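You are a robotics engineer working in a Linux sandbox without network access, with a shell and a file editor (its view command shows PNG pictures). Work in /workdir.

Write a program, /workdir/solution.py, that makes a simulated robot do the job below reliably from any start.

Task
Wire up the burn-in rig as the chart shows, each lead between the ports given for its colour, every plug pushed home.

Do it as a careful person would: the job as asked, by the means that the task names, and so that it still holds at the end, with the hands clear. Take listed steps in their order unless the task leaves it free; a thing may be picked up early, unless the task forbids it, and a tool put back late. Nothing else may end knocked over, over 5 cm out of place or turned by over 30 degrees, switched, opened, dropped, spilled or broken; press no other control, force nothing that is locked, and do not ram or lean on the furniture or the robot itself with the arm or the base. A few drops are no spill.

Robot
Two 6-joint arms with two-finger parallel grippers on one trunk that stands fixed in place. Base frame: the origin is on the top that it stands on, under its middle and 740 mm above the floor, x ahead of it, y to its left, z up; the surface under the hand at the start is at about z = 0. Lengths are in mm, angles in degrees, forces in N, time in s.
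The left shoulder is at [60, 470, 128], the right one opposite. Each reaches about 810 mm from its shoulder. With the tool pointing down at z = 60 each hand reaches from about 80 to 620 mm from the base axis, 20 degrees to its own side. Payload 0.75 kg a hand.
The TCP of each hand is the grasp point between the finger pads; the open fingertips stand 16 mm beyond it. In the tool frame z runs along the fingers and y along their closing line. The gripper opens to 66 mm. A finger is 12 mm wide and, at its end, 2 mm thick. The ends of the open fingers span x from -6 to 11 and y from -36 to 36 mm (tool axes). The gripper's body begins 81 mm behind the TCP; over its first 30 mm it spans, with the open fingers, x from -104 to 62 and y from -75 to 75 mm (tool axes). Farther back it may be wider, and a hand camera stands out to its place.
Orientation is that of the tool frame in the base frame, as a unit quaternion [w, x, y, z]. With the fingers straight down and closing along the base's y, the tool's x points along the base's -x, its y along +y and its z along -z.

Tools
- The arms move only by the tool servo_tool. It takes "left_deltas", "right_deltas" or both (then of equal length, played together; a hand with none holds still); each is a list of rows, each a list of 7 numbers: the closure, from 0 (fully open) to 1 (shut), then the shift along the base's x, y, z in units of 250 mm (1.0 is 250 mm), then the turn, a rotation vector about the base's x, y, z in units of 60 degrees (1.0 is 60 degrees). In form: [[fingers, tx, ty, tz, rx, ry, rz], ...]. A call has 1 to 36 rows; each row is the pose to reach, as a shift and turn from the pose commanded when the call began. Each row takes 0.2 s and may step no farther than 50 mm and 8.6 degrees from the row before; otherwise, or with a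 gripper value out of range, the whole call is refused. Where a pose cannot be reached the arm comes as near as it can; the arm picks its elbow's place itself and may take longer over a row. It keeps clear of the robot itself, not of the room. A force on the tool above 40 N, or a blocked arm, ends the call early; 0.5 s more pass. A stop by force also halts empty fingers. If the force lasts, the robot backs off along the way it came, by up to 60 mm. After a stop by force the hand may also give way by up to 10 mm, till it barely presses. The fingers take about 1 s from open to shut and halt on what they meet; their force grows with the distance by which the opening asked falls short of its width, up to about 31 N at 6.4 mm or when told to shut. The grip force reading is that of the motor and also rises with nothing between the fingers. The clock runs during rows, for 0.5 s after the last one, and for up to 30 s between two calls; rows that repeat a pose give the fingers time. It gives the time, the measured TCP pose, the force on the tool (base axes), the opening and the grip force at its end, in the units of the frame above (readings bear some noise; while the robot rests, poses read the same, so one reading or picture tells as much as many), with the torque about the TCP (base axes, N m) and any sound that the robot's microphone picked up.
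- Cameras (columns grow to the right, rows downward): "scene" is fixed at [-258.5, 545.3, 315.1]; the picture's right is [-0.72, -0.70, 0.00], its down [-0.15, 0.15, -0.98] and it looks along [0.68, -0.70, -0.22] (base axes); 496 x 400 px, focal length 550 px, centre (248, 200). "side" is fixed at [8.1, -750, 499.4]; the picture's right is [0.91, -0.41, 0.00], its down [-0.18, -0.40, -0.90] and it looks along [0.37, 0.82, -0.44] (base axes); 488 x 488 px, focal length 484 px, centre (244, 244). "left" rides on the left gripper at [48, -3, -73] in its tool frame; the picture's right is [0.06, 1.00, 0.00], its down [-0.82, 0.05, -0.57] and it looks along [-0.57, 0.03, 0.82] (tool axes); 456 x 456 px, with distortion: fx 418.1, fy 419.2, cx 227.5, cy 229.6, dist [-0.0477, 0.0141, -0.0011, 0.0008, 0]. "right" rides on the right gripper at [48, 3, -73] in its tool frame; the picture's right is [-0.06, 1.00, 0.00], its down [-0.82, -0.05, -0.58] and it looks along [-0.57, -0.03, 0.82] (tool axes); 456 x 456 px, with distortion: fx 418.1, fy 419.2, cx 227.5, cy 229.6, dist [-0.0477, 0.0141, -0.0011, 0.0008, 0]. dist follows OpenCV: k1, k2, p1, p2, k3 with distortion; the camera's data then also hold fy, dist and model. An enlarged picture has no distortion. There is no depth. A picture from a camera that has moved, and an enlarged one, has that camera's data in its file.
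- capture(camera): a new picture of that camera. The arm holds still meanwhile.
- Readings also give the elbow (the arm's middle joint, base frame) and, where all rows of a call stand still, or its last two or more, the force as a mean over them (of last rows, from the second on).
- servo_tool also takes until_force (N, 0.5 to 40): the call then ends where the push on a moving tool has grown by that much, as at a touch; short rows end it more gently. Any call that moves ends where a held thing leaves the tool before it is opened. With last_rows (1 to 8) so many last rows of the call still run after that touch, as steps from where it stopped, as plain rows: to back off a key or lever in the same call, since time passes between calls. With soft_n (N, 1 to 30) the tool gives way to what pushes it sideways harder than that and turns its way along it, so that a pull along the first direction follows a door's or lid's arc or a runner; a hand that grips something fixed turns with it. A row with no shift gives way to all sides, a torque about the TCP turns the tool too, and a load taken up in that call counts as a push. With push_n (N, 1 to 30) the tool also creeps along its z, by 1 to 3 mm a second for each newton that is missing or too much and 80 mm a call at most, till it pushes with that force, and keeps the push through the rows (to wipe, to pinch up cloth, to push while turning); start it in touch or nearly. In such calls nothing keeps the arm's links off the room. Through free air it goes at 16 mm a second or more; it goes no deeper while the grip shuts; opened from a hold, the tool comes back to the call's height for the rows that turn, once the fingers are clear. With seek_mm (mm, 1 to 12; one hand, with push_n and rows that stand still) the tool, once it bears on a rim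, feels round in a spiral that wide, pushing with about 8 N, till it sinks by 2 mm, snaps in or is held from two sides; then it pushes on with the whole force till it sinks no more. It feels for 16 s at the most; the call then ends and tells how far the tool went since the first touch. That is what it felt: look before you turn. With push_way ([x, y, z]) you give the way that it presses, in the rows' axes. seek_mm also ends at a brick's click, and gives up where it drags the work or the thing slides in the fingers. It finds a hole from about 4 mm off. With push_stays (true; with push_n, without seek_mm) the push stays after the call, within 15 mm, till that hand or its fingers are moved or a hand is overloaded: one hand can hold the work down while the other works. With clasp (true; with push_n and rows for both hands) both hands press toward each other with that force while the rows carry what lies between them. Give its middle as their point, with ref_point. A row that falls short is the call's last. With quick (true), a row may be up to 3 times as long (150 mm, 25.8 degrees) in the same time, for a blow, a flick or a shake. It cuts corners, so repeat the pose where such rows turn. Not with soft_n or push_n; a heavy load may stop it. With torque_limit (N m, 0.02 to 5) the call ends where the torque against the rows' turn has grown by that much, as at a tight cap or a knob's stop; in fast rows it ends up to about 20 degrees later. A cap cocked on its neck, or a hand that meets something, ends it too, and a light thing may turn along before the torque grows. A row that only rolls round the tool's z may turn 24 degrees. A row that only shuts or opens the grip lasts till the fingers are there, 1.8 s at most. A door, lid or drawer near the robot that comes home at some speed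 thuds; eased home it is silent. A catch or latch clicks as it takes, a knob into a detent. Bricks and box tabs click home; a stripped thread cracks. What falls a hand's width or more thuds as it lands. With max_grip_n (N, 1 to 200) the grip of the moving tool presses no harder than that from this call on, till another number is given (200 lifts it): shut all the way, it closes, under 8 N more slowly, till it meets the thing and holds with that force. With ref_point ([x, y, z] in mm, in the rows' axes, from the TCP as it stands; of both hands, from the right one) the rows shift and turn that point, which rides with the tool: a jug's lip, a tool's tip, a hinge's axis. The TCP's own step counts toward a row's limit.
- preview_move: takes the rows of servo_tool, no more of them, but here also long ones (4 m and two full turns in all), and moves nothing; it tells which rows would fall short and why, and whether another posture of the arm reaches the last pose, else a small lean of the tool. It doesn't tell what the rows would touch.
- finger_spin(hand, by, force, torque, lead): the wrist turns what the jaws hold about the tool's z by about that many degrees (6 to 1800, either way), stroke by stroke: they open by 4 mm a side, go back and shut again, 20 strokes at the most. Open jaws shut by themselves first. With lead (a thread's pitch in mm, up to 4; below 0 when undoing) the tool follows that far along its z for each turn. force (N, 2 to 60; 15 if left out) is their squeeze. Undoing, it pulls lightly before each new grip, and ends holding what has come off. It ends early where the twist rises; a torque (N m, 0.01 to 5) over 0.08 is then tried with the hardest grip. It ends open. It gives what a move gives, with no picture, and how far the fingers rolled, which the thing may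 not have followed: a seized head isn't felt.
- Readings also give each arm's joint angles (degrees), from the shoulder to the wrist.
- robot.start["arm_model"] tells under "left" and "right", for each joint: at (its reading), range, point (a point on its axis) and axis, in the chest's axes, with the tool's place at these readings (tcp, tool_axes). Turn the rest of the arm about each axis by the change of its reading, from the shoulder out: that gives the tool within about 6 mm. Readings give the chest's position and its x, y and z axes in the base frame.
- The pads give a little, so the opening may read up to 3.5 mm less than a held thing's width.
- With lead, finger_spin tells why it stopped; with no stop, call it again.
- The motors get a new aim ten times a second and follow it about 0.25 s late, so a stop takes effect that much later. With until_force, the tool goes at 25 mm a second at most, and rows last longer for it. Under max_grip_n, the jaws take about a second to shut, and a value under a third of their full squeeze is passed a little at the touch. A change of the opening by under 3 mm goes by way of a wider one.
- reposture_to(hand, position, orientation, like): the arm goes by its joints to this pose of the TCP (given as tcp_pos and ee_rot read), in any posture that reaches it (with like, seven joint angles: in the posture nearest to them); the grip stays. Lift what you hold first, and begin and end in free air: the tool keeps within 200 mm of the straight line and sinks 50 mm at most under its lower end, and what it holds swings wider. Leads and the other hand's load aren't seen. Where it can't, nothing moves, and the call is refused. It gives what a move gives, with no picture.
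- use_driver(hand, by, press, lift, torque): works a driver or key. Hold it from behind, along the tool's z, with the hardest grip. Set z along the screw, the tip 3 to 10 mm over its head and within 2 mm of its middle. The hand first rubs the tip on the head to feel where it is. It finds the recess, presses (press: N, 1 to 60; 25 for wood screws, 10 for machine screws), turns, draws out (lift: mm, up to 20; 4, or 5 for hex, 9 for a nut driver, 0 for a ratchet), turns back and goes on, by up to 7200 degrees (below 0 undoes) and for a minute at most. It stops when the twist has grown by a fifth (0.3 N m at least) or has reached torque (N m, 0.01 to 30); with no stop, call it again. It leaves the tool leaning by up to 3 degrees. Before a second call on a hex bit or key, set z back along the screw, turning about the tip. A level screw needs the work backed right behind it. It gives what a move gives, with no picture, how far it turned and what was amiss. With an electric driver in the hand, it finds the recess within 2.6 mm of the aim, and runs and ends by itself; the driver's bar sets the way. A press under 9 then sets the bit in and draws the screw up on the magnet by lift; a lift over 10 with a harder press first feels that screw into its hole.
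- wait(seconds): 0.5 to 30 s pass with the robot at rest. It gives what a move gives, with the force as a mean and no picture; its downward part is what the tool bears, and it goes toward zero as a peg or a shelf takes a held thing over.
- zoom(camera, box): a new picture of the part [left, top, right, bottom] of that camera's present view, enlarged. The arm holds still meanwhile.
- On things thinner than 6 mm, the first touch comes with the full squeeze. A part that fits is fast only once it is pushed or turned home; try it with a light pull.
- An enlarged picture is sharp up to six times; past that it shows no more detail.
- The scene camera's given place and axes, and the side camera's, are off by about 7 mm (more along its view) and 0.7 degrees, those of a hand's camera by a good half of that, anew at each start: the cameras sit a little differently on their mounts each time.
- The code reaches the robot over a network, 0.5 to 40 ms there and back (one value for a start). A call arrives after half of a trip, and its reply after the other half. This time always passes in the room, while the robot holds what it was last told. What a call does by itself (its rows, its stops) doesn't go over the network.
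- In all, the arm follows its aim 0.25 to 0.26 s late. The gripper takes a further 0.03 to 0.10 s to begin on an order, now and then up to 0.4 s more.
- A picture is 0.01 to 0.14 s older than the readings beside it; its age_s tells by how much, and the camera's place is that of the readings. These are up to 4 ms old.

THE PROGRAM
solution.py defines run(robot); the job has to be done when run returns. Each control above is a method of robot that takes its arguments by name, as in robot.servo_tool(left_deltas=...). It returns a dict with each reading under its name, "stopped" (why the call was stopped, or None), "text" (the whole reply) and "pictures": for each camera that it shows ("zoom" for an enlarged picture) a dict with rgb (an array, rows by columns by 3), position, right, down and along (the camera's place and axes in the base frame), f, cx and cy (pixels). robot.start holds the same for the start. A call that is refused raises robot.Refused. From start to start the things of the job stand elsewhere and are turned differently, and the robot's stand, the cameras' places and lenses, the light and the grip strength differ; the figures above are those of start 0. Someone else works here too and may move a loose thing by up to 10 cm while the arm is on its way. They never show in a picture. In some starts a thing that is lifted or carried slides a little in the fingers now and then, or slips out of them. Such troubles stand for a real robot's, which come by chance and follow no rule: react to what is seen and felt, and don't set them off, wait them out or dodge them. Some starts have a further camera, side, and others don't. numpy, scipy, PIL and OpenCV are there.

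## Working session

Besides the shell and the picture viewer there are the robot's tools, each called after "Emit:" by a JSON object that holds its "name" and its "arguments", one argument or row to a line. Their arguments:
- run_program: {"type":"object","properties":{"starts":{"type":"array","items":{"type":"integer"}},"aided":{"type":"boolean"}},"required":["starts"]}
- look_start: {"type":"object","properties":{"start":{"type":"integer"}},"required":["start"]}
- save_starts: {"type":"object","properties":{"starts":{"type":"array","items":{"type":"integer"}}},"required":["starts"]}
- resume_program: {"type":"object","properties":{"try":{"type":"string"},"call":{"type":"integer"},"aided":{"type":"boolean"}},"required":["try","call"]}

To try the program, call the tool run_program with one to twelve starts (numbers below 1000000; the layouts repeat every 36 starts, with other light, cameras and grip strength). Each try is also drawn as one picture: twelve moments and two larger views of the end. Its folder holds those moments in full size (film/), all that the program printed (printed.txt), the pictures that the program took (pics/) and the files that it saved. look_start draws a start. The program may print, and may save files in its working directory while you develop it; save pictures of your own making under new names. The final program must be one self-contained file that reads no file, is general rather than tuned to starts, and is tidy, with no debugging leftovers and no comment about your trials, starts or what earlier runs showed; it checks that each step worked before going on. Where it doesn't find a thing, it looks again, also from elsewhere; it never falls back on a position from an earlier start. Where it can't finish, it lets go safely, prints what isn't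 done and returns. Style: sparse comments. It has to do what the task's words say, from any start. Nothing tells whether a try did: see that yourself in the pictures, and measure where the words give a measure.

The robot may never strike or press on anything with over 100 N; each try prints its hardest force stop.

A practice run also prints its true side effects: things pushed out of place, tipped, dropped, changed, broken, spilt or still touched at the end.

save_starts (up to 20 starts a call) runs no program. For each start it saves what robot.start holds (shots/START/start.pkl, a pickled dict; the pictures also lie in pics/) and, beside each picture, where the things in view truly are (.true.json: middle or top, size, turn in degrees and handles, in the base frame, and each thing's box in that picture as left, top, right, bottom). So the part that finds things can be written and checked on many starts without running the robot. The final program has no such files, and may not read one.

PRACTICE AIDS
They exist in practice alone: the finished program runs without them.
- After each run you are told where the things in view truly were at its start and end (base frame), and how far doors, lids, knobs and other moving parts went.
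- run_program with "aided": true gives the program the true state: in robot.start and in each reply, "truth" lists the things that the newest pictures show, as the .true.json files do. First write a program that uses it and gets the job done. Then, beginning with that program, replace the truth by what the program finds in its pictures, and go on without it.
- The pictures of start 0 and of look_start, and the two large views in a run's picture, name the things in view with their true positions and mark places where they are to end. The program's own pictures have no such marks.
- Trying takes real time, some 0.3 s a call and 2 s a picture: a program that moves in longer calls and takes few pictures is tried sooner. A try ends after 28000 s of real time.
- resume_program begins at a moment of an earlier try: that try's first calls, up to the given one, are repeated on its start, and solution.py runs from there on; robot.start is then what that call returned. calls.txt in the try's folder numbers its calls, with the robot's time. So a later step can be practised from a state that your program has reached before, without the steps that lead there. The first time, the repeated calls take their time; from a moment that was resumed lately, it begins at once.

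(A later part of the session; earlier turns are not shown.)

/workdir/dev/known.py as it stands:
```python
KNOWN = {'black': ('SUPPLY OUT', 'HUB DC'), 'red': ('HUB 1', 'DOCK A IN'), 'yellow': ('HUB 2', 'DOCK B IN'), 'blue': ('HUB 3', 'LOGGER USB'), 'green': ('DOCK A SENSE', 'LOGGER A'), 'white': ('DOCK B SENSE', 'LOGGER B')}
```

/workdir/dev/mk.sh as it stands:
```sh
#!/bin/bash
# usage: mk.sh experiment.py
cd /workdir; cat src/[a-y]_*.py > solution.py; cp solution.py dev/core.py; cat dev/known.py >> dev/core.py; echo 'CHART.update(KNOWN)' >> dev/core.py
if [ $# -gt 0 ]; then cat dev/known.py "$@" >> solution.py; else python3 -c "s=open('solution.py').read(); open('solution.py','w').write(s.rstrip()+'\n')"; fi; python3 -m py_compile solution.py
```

View /workdir/v/sv.png

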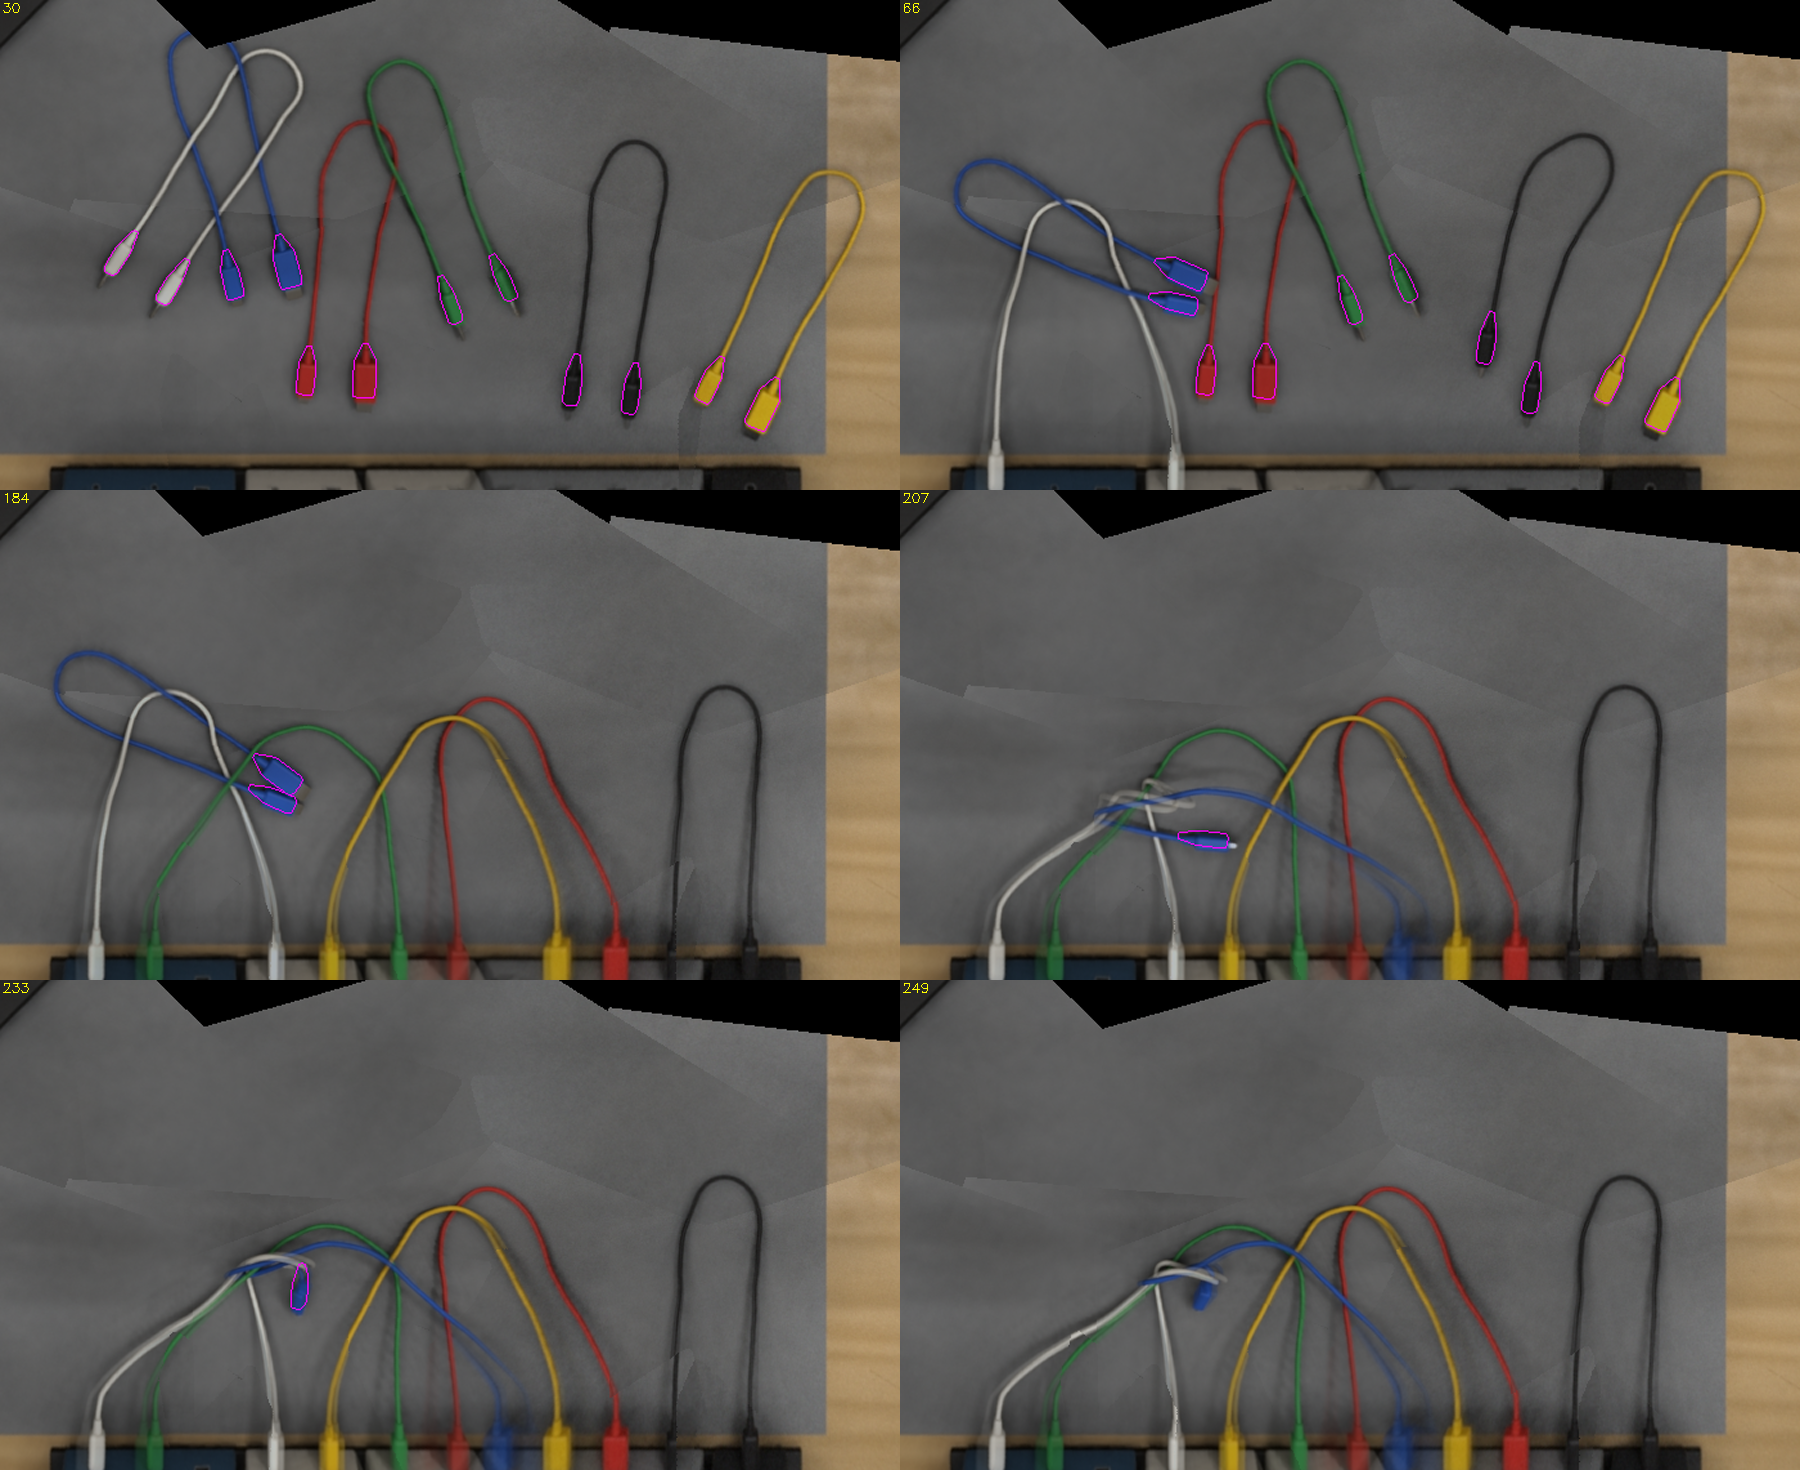

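View /workdir/v/sv2.png

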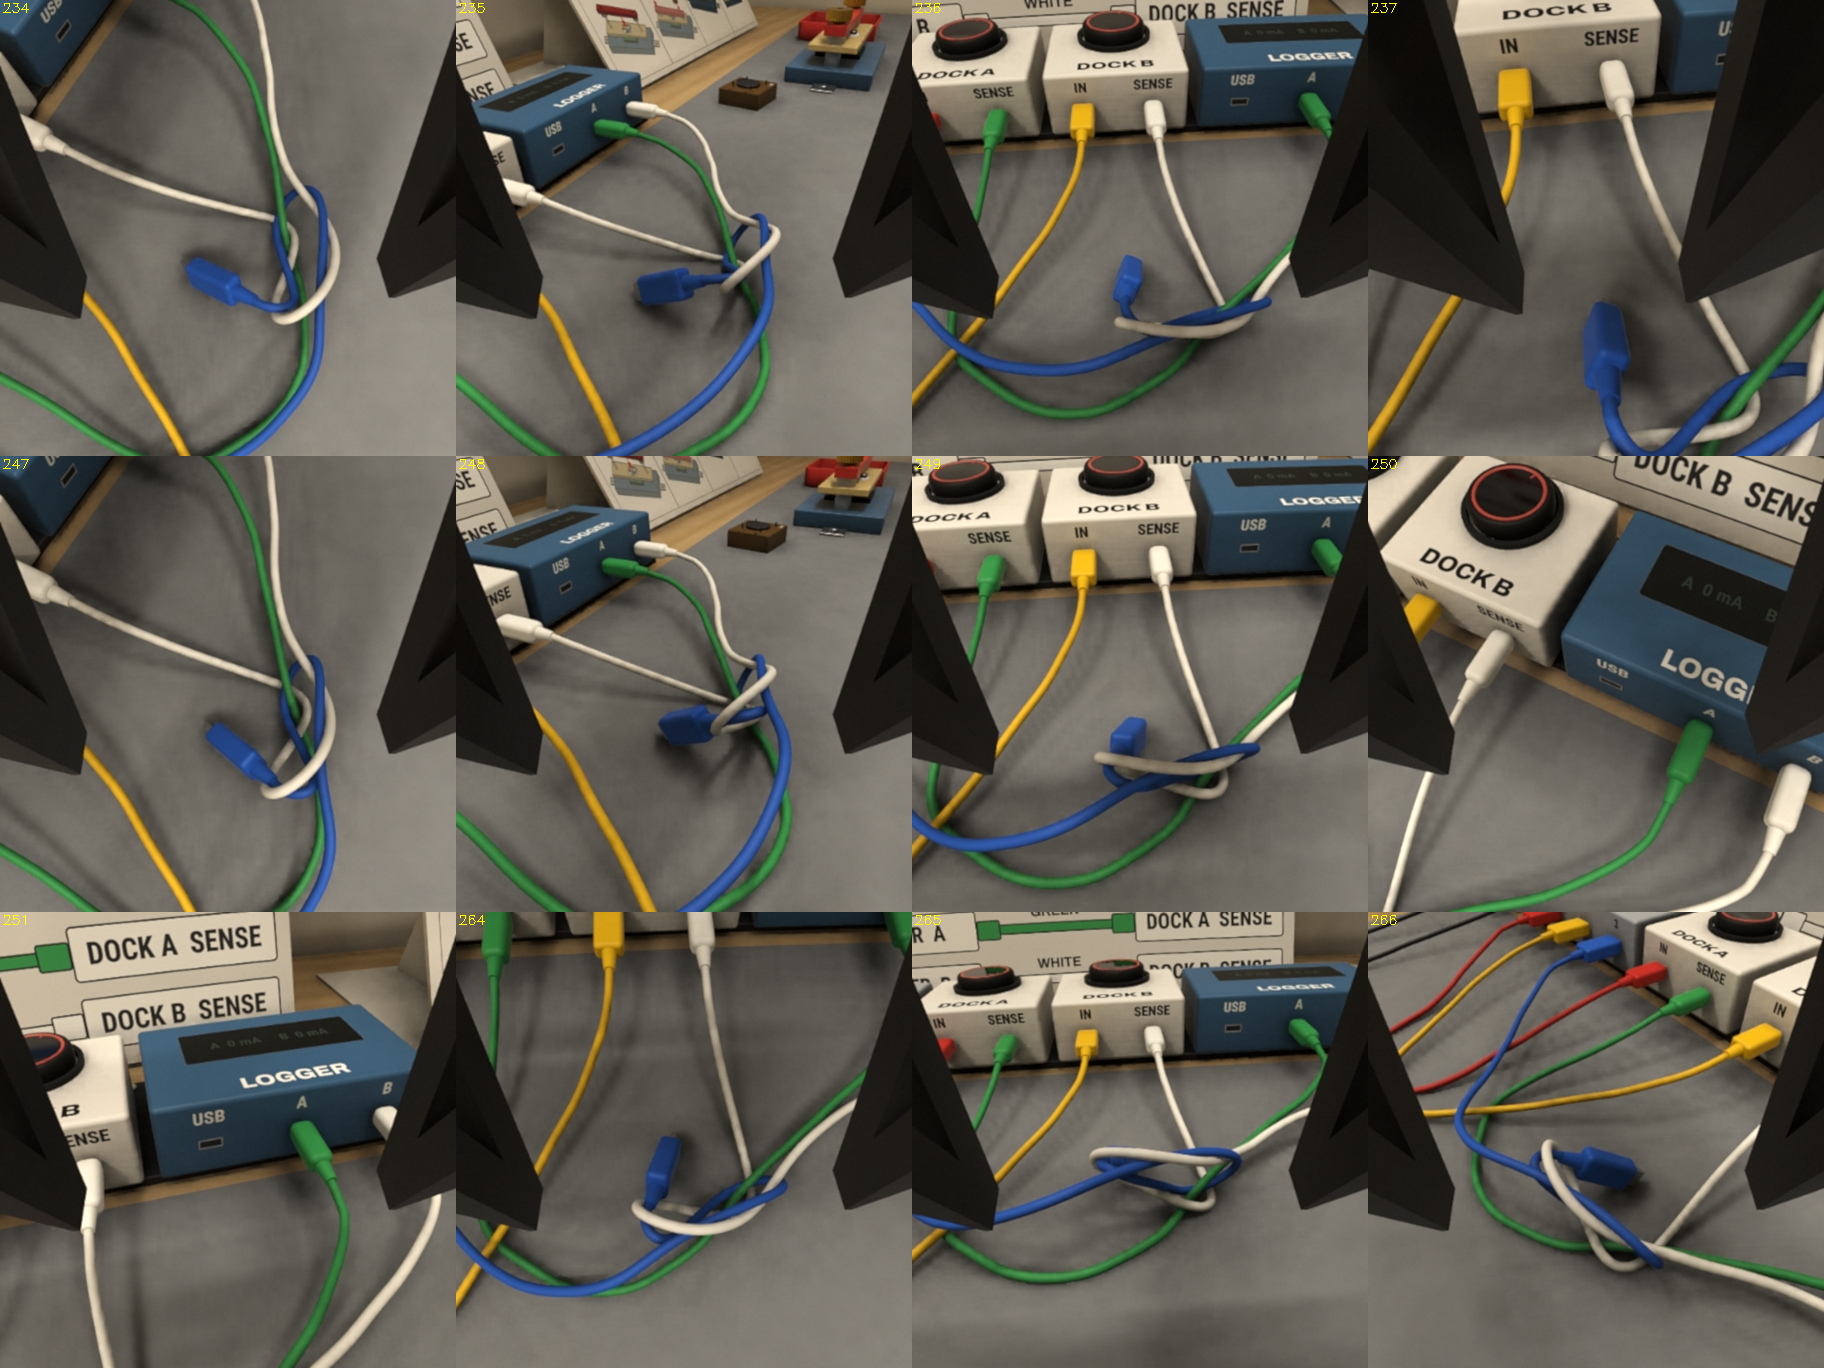

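```bash
cd /workdir; dev/mk.sh; md5sum solution.py; for d in runs/*; do n=${d##*start}; if [ $((n % 36)) -eq 12 ]; then echo "== $d $(tail -n1 $d/calls.txt)"; cat $d/printed.txt | head -3 | cut -c1-150; [ -f $d/say.txt ] && grep "PLAN\|!!" $d/say.txt | grep -v "slid\|push failed" | cut -c1-90; fi; done
```

```text
0b7ef1bb6ac1d9f08dad8f51d2f7b35e  solution.py
== runs/012_start12 27 44.8 s servo_tool
== runs/013_start12 946 1592.9 s servo_tool
Trying again: the left arm was stopped: stopped in row 8 (left hand): the held thing left the tool; the commanded pose is now the measured one
Trying again: the right arm was stopped: stopped in row 5 (right hand): the force on the tool passed its limit at 40 N (the readings are from after th
[781s v151] !! Trying again: the left arm was stopped: stopped in row 8 (left hand): the h
[926s v179] survey yela(-42,263,-25) yelc(-68,178,-41) bluc(-115,-107,47,EDGE,m0.60) !! mi
[1012s v195] !! Trying again: the right arm was stopped: stopped in row 5 (right hand): th
[1296s v250] !! moved in inspect
[1468s v284] !! moved in inspect
== runs/022_start12 723 1191.3 s servo_tool
[60s v20] PLAN blac(-60,115,-8) HUB DC park outlook 7.7 real 155
[130s v33] PLAN whik(-159,-239,-34) LOGGER B  outlook 5.9 real 286
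[179s v38] PLAN whik(-151,-161,70,m0.00) DOCK B SENSE  outlook 8.4 real 366
[254s v55] PLAN grek(-122,21,20) LOGGER A  outlook 1.9 real 493
[302s v60] PLAN grek(-153,75,67,m0.00) DOCK A SENSE  outlook 2.0 real 568
[376s v77] PLAN redc(-45,-46,23) DOCK A IN park outlook 5.8 real 717
[413s v81]   !! blocked [-49.7 -68.9  19. ] [ 1.5  1.9  8.2  0.9 -0.6  0.2] [-6.2 -4.5  8.
[415s v81]   !! blocked [-49.7 -68.9  19. ] [ 1.2  1.7  7.8  0.9 -0.6  0.2] [-6.  -4.1  8.
[418s v81]   !! blocked [-49.7 -68.9  19. ] [ 1.1  1.1  6.4  0.4 -0.7  0.1] [-4.4 -3.4  6.
[453s v90] PLAN reda(-51,-50,13) HUB 1 park outlook 3.9 real 836
[523s v103] PLAN yelc(-62,221,-26) DOCK B IN relay outlook 1.3 real 936
[586s v116] PLAN yela(-36,255,32) HUB 2  outlook 1.3 real 1036
[636s v121] PLAN yelc(-58,25,-32,m0.00) DOCK B IN  outlook 1.3 real 1111
[702s v135] PLAN blac(-54,160,-9) SUPPLY OUT  outlook 1.5 real 1220
[746s v140] PLAN blac(-99,111,-43,m0.00) HUB DC  outlook 2.2 real 1289
[807s v154] PLAN reda(-50,64,6) HUB 1  outlook 1.4 real 1387
[852s v159] PLAN redc(-76,-96,-40,m0.00) DOCK A IN  outlook 1.0 real 1458
[924s v173] PLAN blua(-140,-110,58) HUB 3  outlook 0.4 real 1580
[947s v177]   !! blocked [-144.2 -112.2   19. ] [ 0.7  0.9  5.3  0.7 -0.4  0.4] [-5.9 -6.1
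[976s v178] PLAN bluc(-118,-154,-48,m0.00) LOGGER USB  outlook 1.6 real 1695
[988s v181] !! unseen in inspect
[1029s v193] survey !! missing ['blue']
[1040s v195]   !! port LOGGER USB EMPTY
[1080s v207] PLAN bluc(-84,-54,99,m0.62) LOGGER USB  outlook 2.7 real 1837
== runs/027_start938388 765 1258.1 s servo_tool
== runs/032_start295644 1089 1784.9 s servo_tool
Trying again: the fingers closed to 8.8 mm on the blue plug
Not done: no plug in LOGGER USB
[99s v30] PLAN blac(-60,115,-8) HUB DC park outlook 7.6 real 142
[176s v43] PLAN whik(-160,-239,-34) LOGGER B  outlook 6.0 real 244
[233s v48] PLAN whik(-150,-161,70,m0.00) DOCK B SENSE  outlook 8.7 real 327
[318s v66] PLAN grek(-122,21,20) LOGGER A  outlook 1.9 real 470
[369s v71] PLAN grek(-153,75,67,m0.00) DOCK A SENSE  outlook 2.0 real 579
[445s v88] PLAN blac(-54,161,-8) SUPPLY OUT park outlook 3.9 real 721
[508s v101] PLAN reda(-56,-52,19) HUB 1  outlook 2.3 real 808
[533s v105]   !! blocked [-52.9 -49.3  19. ] [-0.4  0.5  5.6  0.4 -0.3 -0.2] [-2.7 -1.3  7
[537s v105]   !! blocked [-52.9 -49.3  19. ] [ 0.1 -0.2  6.   0.4 -0.3 -0. ] [-1.9 -0.9  6
[541s v105]   !! blocked [-52.9 -49.3  19. ] [ 1.1  2.2  5.8  0.3 -0.5 -0.1] [-0.8  2.  14
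[579s v114] PLAN reda(-101,74,72) HUB 1  outlook 2.0 real 926
[634s v119] PLAN redc(-27,-80,-25,m0.00) DOCK A IN  outlook 2.0 real 1006
[706s v133] PLAN yelc(-62,221,-25) DOCK B IN relay outlook 2.0 real 1113
[770s v146] PLAN yela(-40,256,18) HUB 2  outlook 2.1 real 1205
[822s v151] PLAN yelc(-94,60,-69,m0.00) DOCK B IN  outlook 2.1 real 1272
[888s v165] PLAN blac(-87,191,-10) SUPPLY OUT  outlook 2.0 real 1373
[943s v170] PLAN blac(-99,116,-44,m0.00) HUB DC  outlook 2.2 real 1455
[1004s v184] PLAN blua(-138,-111,54) HUB 3  outlook 0.6 real 1553
[1087s v191] PLAN bluc(-112,-155,-47,m0.00) LOGGER USB  outlook 2.5 real 1731
[1114s v198] !! unseen in confirm
[1139s v207] PLAN bluc(-90,-89,84,EDGE) LOGGER USB  outlook 0.8 real 1803
[1168s v211] !! Trying again: the fingers closed to 8.8 mm on the blue plug
[1196s v220] PLAN bluc(-91,-90,86,EDGE) LOGGER USB  outlook 0.7 real 1893
[1256s v233] PLAN bluc(-119,-97,-5,EDGE) LOGGER USB  outlook 0.3 real 1999
[1333s v249] survey !! missing ['blue']
[1342s v251]   !! port LOGGER USB EMPTY
[1394s v266] survey !! missing ['blue']
[1405s v268]   !! port LOGGER USB EMPTY
[1446s v280] survey !! missing ['blue']
[1458s v282]   !! port LOGGER USB EMPTY
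[1497s v294] survey !! missing ['blue']
[1507s v296]   !! port LOGGER USB EMPTY
[1562s v311] survey !! missing ['blue']
[1572s v313]   !! port LOGGER USB EMPTY
[1613s v325] survey !! missing ['blue']
[1625s v327]   !! port LOGGER USB EMPTY
[1664s v339] survey !! missing ['blue']
[1673s v341]   !! port LOGGER USB EMPTY
[1728s v356] survey !! missing ['blue']
[1737s v358]   !! port LOGGER USB EMPTY
[1778s v370] survey !! missing ['blue']
[1785s v370] !! Not done: no plug in LOGGER USB
```

```bash
cd /workdir; cat src/f_bench.py
```

```text
def blend(views, images, P):
    """What the images show at some points, going mostly by the nearest and steepest view; 0 where none does."""
    total, weight = 0, 1e-9
    for view, image in zip(views, images):
        share = view.merit(P)[..., None] ** 8
        total, weight = total + share * sample(image, view.px(P)), weight + share
    return total / weight


def trace(views, plugs):
    """Points along the cable from one plug to the other, by way of its farthest bend."""
    grid = lattice(np.arange(-420, -4, 2), np.arange(-450, 470, 2), [0])[:, :, 0]
    node, grid = np.arange(grid[..., 0].size).reshape(grid.shape[:2]), grid.reshape(-1, 3)
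    away = np.array([norm((grid - p.tail)[:, :2]) for p in plugs])
    heights = [np.interp(d, [0, 40, 110], [p.tail[2], 0.75 * p.tail[2], 2.5]) for d, p in zip(away, plugs)]
    grid[:, 2] = np.max(heights, 0)
    own, bare = blend(views, [np.dstack([v.paints[plugs[0].colour], v.bare]) for v in views], grid).T
    cost = 0.1 + 2 * (1 - own) ** 2 + 25 * bare ** 4
    i = np.concatenate([n.ravel() for n in (node[:-1], node[:, :-1], node[:-1, :-1], node[:-1, 1:])])
    j = np.concatenate([n.ravel() for n in (node[1:], node[:, 1:], node[1:, 1:], node[1:, :-1])])

    def ways_to(end):
        graph = coo_matrix(((cost[i] + cost[j]) / 2 * norm(grid[i] - grid[j]), (i, j)), [len(cost)] * 2)
        return dijkstra(graph, directed=False, indices=end, return_predecessors=True)

    ends, legs = away.argmin(1), []
    bend = (away.min(0) - 0.7 * sum(ways_to(end)[0] for end in ends)).argmax()
    for end in ends:
        onward, leg = ways_to(end)[1], [bend]
        while leg[-1] != end:
            leg.append(onward[leg[-1]])
        cost += ndimage.binary_dilation(np.isin(node, leg), np.ones((3, 3))).ravel()
        legs.append(grid[leg])
    return np.vstack([legs[0][:0:-1], legs[1]])


def evened(points):
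    """A cable's course on the bench, in equal steps."""
    points = ndimage.gaussian_filter1d(points[:, :2], 1.5, axis=0, mode='nearest')
    length = np.r_[0, np.cumsum(norm(np.diff(points, axis=0)))]
    return np.transpose([np.interp(np.linspace(0, length[-1], 37), length, x) for x in points.T])


def wedge(a, b):
    return a[..., 0] * b[..., 1] - a[..., 1] * b[..., 0]


def crossings(a, b):
    """Where two courses cross, and in which sense."""
    da, db, offset = np.diff(a, axis=0)[:, None], np.diff(b, axis=0), b[:-1] - a[:-1, None]
    sense = wedge(da, db) + 1e-9
    s, t = wedge(offset, db) / sense, wedge(offset, da) / sense
    hit = (s >= 0) & (s < 1) & (t >= 0) & (t < 1)
    return (a[:-1, None] + s[..., None] * da)[hit], np.sign(sense[hit])


def distance(points, course):
    """How near each point comes to a course."""
    start, step = course[:-1], np.diff(course, axis=0)
    offset = points[..., None, :] - start
    share = ((offset * step).sum(-1) / np.maximum((step * step).sum(-1), 1e-6)).clip(0, 1)
    return norm(offset - share[..., None] * step).min(-1)


def crowds(other, plug):
    """How much another plug is in the way of the fingers; one in a port is up where they are thick."""
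    widths = (plug.width + other.width) / 2
    if norm(other.middle - plug.middle) > 60:
        return 0
    if other.port:
        return 2.5 * ramp(abs(other.middle[1] - plug.middle[1]) - widths, 26, 12) * ramp(plug.middle[0], -62, -38)
    return 1.5 * ramp(distance(plug.spine[1:], np.array([other.spine[0], other.tail[:2]])).min() - widths, 11, 2)


class Lead:
    """A lead as it lies or would lie: its two plugs and the course of its cable from the first to the second."""

    def __init__(self, plugs, course, strain=0.0):
        self.colour, self.plugs, self.course, self.strain = plugs[0].colour, plugs, course, strain
        self.loose, self.bend = [p for p in plugs if not p.port], course[len(course) // 2]

    def after(self, plug, goal):
        """The lead once a plug has been moved. The springy cable settles into an arch, with loose plugs in line."""
        plugs = [goal if p is plug else p for p in self.plugs]
        tails, k = np.array([p.tail[:2] for p in plugs]), plugs.index(goal)
        mate, chord = plugs[1 - k], tails[1] - tails[0]
        span = np.clip(norm(chord), 20, LEAD - 25)
        if not mate.port:
            tails[1 - k] = tails[k] + span * unit(tails[1 - k] - tails[k])
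        side = np.sign(wedge(self.course[-1] - self.course[0], self.bend - self.course[0]))
        bulge = unit(chord)[::-1] * [-side, side]
        twist, height = ramp(bulge[0], -0.2, 0.4), np.sqrt((LEAD - 14) ** 2 - span ** 2) / 2
        rise = height * (1 - abs(np.linspace(-1, 1, 150)[:, None]) ** (1 + 260 / span))
        arch = evened(np.linspace(*tails, 150) + (bulge if twist < 1 else -bulge) * rise)
        sheared = self.course + np.linspace(*(tails - self.course[[0, -1]]), len(arch))
        course = sheared + (arch - sheared) * max(ramp(norm(goal.tail - plug.tail), 20, 120), bool(goal.port))
        plugs = [p if p.port else p.lying(tail, tail - near) for p, tail, near in zip(plugs, tails, course[[7, -8]])]
        strain = 2.5 * twist + 1.5 * ramp(norm(chord), LEAD - 80, LEAD + 10) + (0 if mate.port else crowds(goal, mate))
        return Lead(plugs, course, strain)

    @cached_property
    def ways(self):
        """Each way to plug it in, the best first: what speaks against it, the moves, and the lead as it ends up."""
        found = []
        for plug, port in product(self.loose, CHART[self.colour]):
            if plug.kind == PORTS[port][0] and port not in [p.port for p in self.plugs]:
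                lead = self.after(plug, seated_in(port))
                found += [(lead.strain + cost, [(plug, port), *moves], end) for cost, moves, end in lead.ways]
        return sorted(found, key=lambda way: way[0]) or [(0, [], self)]

    @property
    def errands(self):
        """Each loose plug with the port that it had best go to."""
        (first, port), *rest = self.ways[0][1]
        return [(plug, port if plug is first else rest[0][1]) for plug in self.loose]

    def hinders(self, plug):
        return 1.5 * ramp(distance(plug.spine, self.course), 20, 6).mean() + sum(crowds(p, plug) for p in self.plugs)


def drag(lead, outcome, other, net, count):
    """How badly another loose lead is disturbed when one that passes under it is moved."""
    shift = outcome.course - lead.course
    towards = ramp(unit(shift.mean(0)) @ unit((other.course - lead.course).mean(0)), -0.5, 0.3)
    return ((0.25 + 0.75 * towards) * min(count, 2) + 1.2 * abs(net)) * ramp(norm(shift).mean(), 5, 100)


@lru_cache(512)
def clash(first, second, net, count):
    """What speaks against finishing a lead before another, which it passes under count times, net on balance."""
    done = first.ways[0][2]
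    senses = crossings(done.course, second.course)[1]
    far = ramp(norm(done.bend - second.ways[0][2].bend), 180, 330)
    covered = sum(map(done.hinders, second.loose))
    linked = 1 if senses.sum() != net else min(0.3 * (len(senses) > 0) + 0.3 * covered, 1)
    return (sum(map(second.hinders, first.loose)) + drag(first, done, second, net, count) + covered
            + (0.3 + 3.5 * far) * linked)


@lru_cache
def orders(n):
    """All orders of n things, and for each which thing comes before which."""
    orders = np.array(list(permutations(range(n))))
    ranks = orders.argsort(1)
    return orders, ranks[:, :, None] < ranks[:, None, :]


class Layout:
    """All the leads by colour. under[a, b] tells how often lead a passes under lead b: on balance, and in all."""

    def __init__(self, leads, under):
        self.leads, self.under = leads, under

    def others(self, lead):
        return [other for other in self.leads.values() if other.colour != lead.colour]

    def after(self, lead):
        """The layout once a lead has been brought to lie like this, its plug carried over all the others."""
        under = self.under.copy()
        for other in self.others(lead):
            (net, count), senses = under[lead.colour, other.colour], crossings(lead.course, other.course)[1]
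            under[lead.colour, other.colour] = net, min(count, max(len(senses), abs(net)))
            under[other.colour, lead.colour] = net - senses.sum(), max(len(senses) - count, abs(net - senses.sum()))
        return Layout({**self.leads, lead.colour: lead}, under)

    @cached_property
    def outlook(self):
        """For each unfinished lead, how much the leads hinder each other in the best order that begins with it."""
        todo = [lead for lead in self.leads.values() if lead.loose]
        table = {a: [clash(a, b, *self.under[a.colour, b.colour]) if a is not b else 0 for b in todo]
                 for a in self.leads.values()}
        sequences, before = orders(len(todo))
        costs = (before * [table[a] for a in todo]).sum((1, 2)) + sum(sum(table[a]) for a in table if not a.loose)
        return {lead: costs[sequences[:, 0] == k].min() for k, lead in enumerate(todo)}

    def places(self, plug, shifts):
        """Ways to lay a plug elsewhere, the best first: what speaks against it, how much it eases the job, the plug."""
        lead, found = self.leads[plug.colour], []
        others = self.others(lead)
        for tail in plug.tail[:2] + shifts.reshape(-1, 2):
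            new = lead.after(plug, plug.lying(tail, X))
            laid = new.plugs[lead.plugs.index(plug)]
            if -250 < laid.middle[0] < -45 and -300 < laid.middle[1] < 350 and new.strain < 3:
                mess = (min(self.after(new).outlook.values()) + new.strain + 0.5 * sum(o.hinders(laid) for o in others)
                        + sum(drag(lead, new, o, *self.under[lead.colour, o.colour]) for o in others if o.loose)
                        + sum((p.yaw / 100) ** 2 for p in new.loose) + norm(tail - plug.tail[:2]) / 600)
                ease = min(self.outlook.values()) - mess - max(new.ways[0][0] - lead.ways[0][0], 0)
                found.append((mess + new.ways[0][0], ease, laid))
        return sorted(found, key=lambda place: place[0])


class Bench:
    """What is known of the leads: the loose plugs, those in their ports, and how the cables run."""

    def __init__(self):
        self.loose, self.seated, self.courses = [], {}, {}
        self.under = dict.fromkeys(permutations(COLOURS, 2), (0, 0))

    def open_ports(self, colour):
        return [port for port in CHART[colour] if port not in self.seated]

    def plugs(self, colour=None):
        return [p for p in [*self.seated.values(), *self.loose] if colour in (None, p.colour)]

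    def missing(self):
        return [colour for colour in COLOURS if len(self.plugs(colour)) < 2]

    def note(self, views, middle, reach):
        """Bring the list of loose plugs up to date around a place."""
        old, self.loose = self.loose, []
        for colour in filter(self.open_ports, COLOURS):
            kinds = [PORTS[port][0] for port in self.open_ports(colour)]
            known = [p for p in old if p.colour == colour]
            shown = [p for p in known if norm(p.middle[:2] - middle[:2]) < reach
                     and sum(v.shows(v.px(p.skin)).mean() for v in views) > 0.9]
            found = [p for p in find_plugs(views, colour, kinds, middle, reach, shown)
                     if p.score > (0.45 if any(norm(p.middle - q.middle) < 5 for q in shown) else 0.55)]
            rated = [(p.score, p) for p in found]
            rated += [(0.7 * p.score, p) for p in known
                      if p not in shown and all(norm(p.middle - q.middle) > 9 for q in found)]
            rated.sort(key=lambda entry: -entry[0])
            for kind in sorted(set(kinds)):
                self.loose += [p for _, p in rated if p.kind == kind][:kinds.count(kind)]

    def follow_cables(self, views):
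        """Trace every lead whose ends are known, and see which is on top where they cross."""
        traces = {colour: trace(views, self.plugs(colour)) for colour in COLOURS if colour not in self.missing()}
        self.courses = {colour: evened(points) for colour, points in traces.items()}

        def hidden(a, b, places):
            own, foreign = blend(views, [np.dstack([v.paints[a], v.paints[b]]) for v in views], traces[a]).T
            near = 1 / (1 + (norm(traces[a][:, :2] - places[:, None]) / 8) ** 3)
            return near @ np.maximum(1.3 * foreign - own, 0)

        self.under = dict.fromkeys(self.under, (0, 0))
        for a, b in permutations(traces, 2):
            places, senses = crossings(self.courses[a], self.courses[b])
            if len(places):
                below = hidden(a, b, places) > hidden(b, a, places)
                self.under[a, b] = senses[below].sum(), below.sum()

    def layout(self):
        """The leads as they lie now. One whose cable has not been traced is taken to run straight back from a plug."""
        leads = {}
        for colour in filter(self.plugs, COLOURS):
            plugs = self.plugs(colour)
            course = self.courses.get(colour, plugs[0].tail[:2] - np.linspace(0, 100, 37)[:, None] * plugs[0].T[:2, 0])
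            if len(plugs) == 1:
                plugs.append(plugs[0].lying(max(course[[0, -1]], key=lambda end: norm(end - plugs[0].tail[:2])), X))
                plugs[1].port = 'unknown'
            tails = np.array([p.tail[:2] for p in plugs])
            if norm(tails - course[[0, -1]]).sum() > norm(tails - course[[-1, 0]]).sum():
                plugs.reverse()
            leads[colour] = Lead(plugs, course)
        return Layout(leads, self.under)

    def tautens(self, place, shift):
        """Whether fingers that make this shift low over the bench could drag a finished lead out of its ports."""
        way = np.array([place, place + shift + 12 * unit(shift)])[:, :2]
        return any(not self.open_ports(colour) and distance(course, way).min() < 15
                   and norm(course[[0, -1]] - way[1]).sum() > max(LEAD - 25, norm(course[[0, -1]] - way[0]).sum())
                   for colour, course in self.courses.items())

    def move(self, plug, goal):
        layout = self.layout()
        lead = layout.leads[plug.colour].after(plug, goal)
        self.courses[plug.colour], self.under = lead.course, layout.after(lead).under
        self.loose = [p for p in self.loose if p.colour != plug.colour] + lead.loose
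        if goal.port:
            self.seated[goal.port] = goal
```

```bash
cd /workdir; sed -n 38,400p src/d_plug.py
```

```text
        return np.interp(x + self.length, [-BOOT, 0], [2.2, 3.2])

    def clearance(self, P):
        """Distance of points in its own frame from its body and boot."""
        out = abs(P - self.centre) - self.core
        body = norm(np.maximum(out, 0)) + np.minimum(out.max(-1), 0) - self.radius
        x = np.clip(P[..., 0], -self.length - BOOT, -self.length)
        return np.minimum(body, norm(P - x[..., None] * X) - self.boot_radius(x))

    def outline(self, eye, step):
        """Points and normals of its outline as seen from eye, all in its own frame."""
        corners = self.centre + self.core * lattice(*[(-1, 1)] * 3).reshape(8, 3)
        along = unit(self.centre - eye)
        flat = (corners - eye) / ((corners - eye) @ along)[:, None] @ np.linalg.svd([along])[2][1:].T
        a = corners[cv2.convexHull(flat.astype(np.float32), returnPoints=False).ravel()]
        b = np.roll(a, -1, 0)
        n = unit(np.cross(a - eye, b - eye))
        n *= np.sign(((a - self.centre) * n).sum(1, keepdims=True))
        points, normals = [a], [unit(n + np.roll(n, 1, 0))]
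        for k, count in enumerate(np.ceil(norm(b - a) / step).astype(int)):
            points.append(a[k] + (b[k] - a[k]) * (np.arange(count)[:, None] + 0.5) / count)
            normals.append(np.tile(n[k], (count, 1)))
        normals = np.vstack(normals)
        points = np.vstack(points) + self.radius * normals
        x = np.arange(-self.length - BOOT + 1, -self.length - 1, step)[:, None]
        for side in unit(np.cross([X, -X], eye)):
            points = np.vstack([points, x * X + self.boot_radius(x) * side])
            normals = np.vstack([normals, 0 * x + side])
        rays = (points + normals)[:, None] + unit(points - eye)[:, None] * np.arange(-21, 22, 3)[:, None]
        free = self.clearance(rays).min(1) > 0.5
        return points[free], normals[free]

    def edges(self, view, reach):
        """Outline points and normals, where the picture shows them within reach mm, and mm per pixel across."""
        P, N = self.outline(carry(inverse(self.T), view.T[:3, 3]), 1.2)
        uv = view.px(carry(self.T, P))
        n = view.px(carry(self.T, P + N)) - uv
        shown = view.shows(uv + n) & view.shows(uv - n)
        P, N, uv, n = P[shown], N[shown], uv[shown], n[shown]
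        steps = np.linspace(-reach, reach, 41)
        profiles = sample(view.contrasts[self.colour], uv[:, None] + steps[:, None] * n[:, None])
        fall = -np.gradient(profiles, steps, axis=1)
        k = (fall * (1 - 0.5 * (steps / reach) ** 2)).argmax(1).clip(1, 39)
        before, top, after = (fall[np.arange(len(k)), k + i] for i in (-1, 0, 1))
        uv = uv + n * (steps[k] + peak(before, top, after).clip(-1, 1) * reach / 20)[:, None]
        return P, N, uv, n / norm(n)[:, None] ** 2 * ramp(top, 0.08, 0.4)[:, None]

    def fitted(self, views, spread, reaches=(3.5, 2, 1.2)):
        """The plug moved, by about spread at most, to where its outline meets the edges in the views."""
        d, plug = np.zeros(6), self
        for reach in reaches:
            edges = [plug.edges(view, reach) for view in views]

            def misses(d):
                T = self.shifted(d)
                return np.concatenate([((v.px(carry(T, P)) - uv) * n).sum(1) for v, (P, _, uv, n) in zip(views, edges)])

            miss = misses(d)
            J = np.array([misses(d + e) - miss for e in np.eye(6) * 0.05]).T / 0.05
            prior = np.diag((0.5 / np.array(spread)) ** 2)
            for scale in reach * np.array([0.6, 0.4, 0.3, 0.2, 0.2, 0.2]):
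                W = J.T / (1 + (miss / scale) ** 2)
                step = -np.linalg.solve(W @ J + prior, W @ miss + prior @ d)
                d, miss = d + step, miss + J @ step
            plug = self.at(self.shifted(d))
        sharp, weight = np.hstack([[norm(n) > 0, 1 + 2.5 * abs(N[:, 0])] for _, N, _, n in edges])
        plug.match = (sharp * weight) @ (abs(miss) < 0.5) / max(weight.sum(), 50)
        plug.fill = plug.filled(views)
        return plug

    def filled(self, views):
        """How well its body and its boot show in its colour, where nothing else is in front."""
        body = self.centre + self.core * lattice(np.linspace(-1, 1, 9), *[(-1, 0, 1)] * 2).reshape(-1, 3)
        boot = -X * np.arange(self.length + 2, self.length + BOOT + 4)[:, None]
        shares = []
        for P in (carry(self.T, body), carry(self.T, boot)):
            own, bare, shown = sum(np.array([sample(v.paints[self.colour], v.px(P)), sample(v.bare, v.px(P)),
                                             np.ones(len(P))]) @ v.shows(v.px(P)) for v in views)
            shares.append((own / max(own + bare, 0.7 * shown, 0.7 * len(P)), 1 - bare / max(shown, 1)))
        return min(shares[0][0], 1.3 * shares[1][1])

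    @property
    def score(self):
        return self.match * self.fill - 0.06 * abs(self.T[2, 1]) * ('usb' in self.kind)


def seated_in(port):
    plug = Plug(next(c for c in COLOURS if port in CHART[c]), PORTS[port][0], socket(port))
    plug.port = port
    return plug


def spot(views, colour, kind, place, roll, lift):
    """The best match for a plug near a place, lift mm above the bench, and how good it is."""
    plug = Plug(colour, kind, np.eye(4))
    z = abs(turn(X * roll)[2]) @ plug.core + plug.radius
    grid = lattice(np.arange(-plug.length - BOOT, 5, 2), np.arange(-16, 16.1, 1.6), [0]).reshape(-1, 3)
    turns = np.array([turn(Z * yaw) for yaw in range(0, 360, 12)])
    shifts = lattice(*[np.arange(-10, 11, 2.5)] * 2, [z + lift]).reshape(-1, 3) + [*place[:2], 0]
    cells = (grid - plug.centre) @ turns.transpose(0, 2, 1)
    cells = (cells[:, None, :, :2] + (shifts[:, None, :2] - place[:2]) + 48)[..., ::-1].astype(np.float32)
    score = weight = 0
    for view in views:
        uv = view.px(lattice(*[np.arange(-48, 49)] * 2, [z + lift])[:, :, 0] + [*place[:2], 0])
        shown = view.shows(uv)
        seen = shown[34:63, 34:63].mean()
        if seen < 0.5:
            continue
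        rays = (view.T[:3, 3] - shifts.mean(0)) @ turns
        rays = grid[:, None] + (rays / rays[:, 2:])[:, None, None] * np.linspace(-z + 1.5, z - 1.5, 3)[:, None]
        gap = plug.clearance(rays @ turn(X * roll)).min(-1)
        inside = ramp(gap, 0.5, -1) * np.where(grid[:, 0] < -plug.length - 2, 2, 1)
        around = ramp(gap, 0, 1.5) * (gap < 4)
        own, bare = (sample(sample(image, uv) * shown, cells) for image in (view.paints[colour], view.bare))
        score = score + ((own - bare) @ inside[..., None] - own @ around[..., None])[..., 0] / inside.sum(1).mean()
        weight += seen
    if not weight:
        return plug, 0.0
    k, j = np.unravel_index(score.argmax(), score.shape)
    return plug.at(pose(shifts[j] - turns[k] @ plug.centre, turns[k] @ turn(X * roll))), score[k, j] / weight


def blobs(views, colour, middle, reach):
    """Places on the bench where the views show a lump of this colour."""
    grid = lattice(np.arange(max(middle[0] - reach, -420), min(middle[0] + reach, -8), 1.5),
                   np.arange(middle[1] - reach, middle[1] + reach, 1.5), [5])[:, :, 0]
    total = count = 0
    for view in views:
        uv = view.px(grid)
        shown = view.shows(uv) * ramp(unit(view.T[:3, 3] - grid)[..., 2], 0.4, 0.6)
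        total, count = total + sample(view.paints[colour], uv) * shown, count + shown
    paint = total / np.maximum(count, 0.8)
    lumps = cv2.GaussianBlur(paint, (0, 0), 3.5) - cv2.GaussianBlur(paint, (0, 0), 12)
    tops = (lumps == ndimage.maximum_filter(lumps, 13)) & (lumps > 0.26)
    return grid[tops][np.argsort(-lumps[tops])][:6]


def best_views(views, place):
    around = place + lattice((-15, 15), (-15, 15), [0])
    return sorted(views, key=lambda view: -view.merit(around).mean())[:3]


def refitted(views, plug):
    return plug.fitted(best_views(views, plug.middle), [5, 5, 2, 8, 4, 10])


def candidates(views, colour, kinds, middle, reach, known):
    """Batches of plugs that the views may show: those known, those lying at a lump of the colour, those propped up."""
    yield [refitted(views, plug) for plug in known if plug.kind in kinds]
    askew = (0, 45, 90, 135)
    for (lift, rolls), place in product([(0, (0, 90)), (3, askew), (11, askew)], blobs(views, colour, middle, reach)):
        spots = [spot(best_views(views, place), colour, kind, place, roll, lift)
                 for kind in set(kinds) for roll in (rolls if 'usb' in kind else [0])]
        yield [refitted(views, plug) for plug, score in spots if score > 0.3]


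def find_plugs(views, colour, kinds, middle, reach, known):
    """The likeliest plugs of this colour and these kinds within reach of a place."""
    plugs, rest, kinds = [], views, list(kinds)
    while kinds:
        found = []
        for batch in candidates(rest, colour, kinds, middle, reach, known):
            found += [p for p in batch if p.score > 0.3 and all(norm(p.middle - q.middle) > 9 for q in plugs)]
            if any(plug.score > 0.78 for plug in found):
                break
        if not found:
            break
        plugs.append(max(found, key=lambda p: p.score))
        kinds.remove(plugs[-1].kind)
        rest = [view.without(plugs) for view in views]
    if len(plugs) == 2 and norm(plugs[0].middle - plugs[1].middle) < 40:
        plugs[0] = refitted([view.without(plugs[1:]) for view in views], plugs[0])
    return plugs
```

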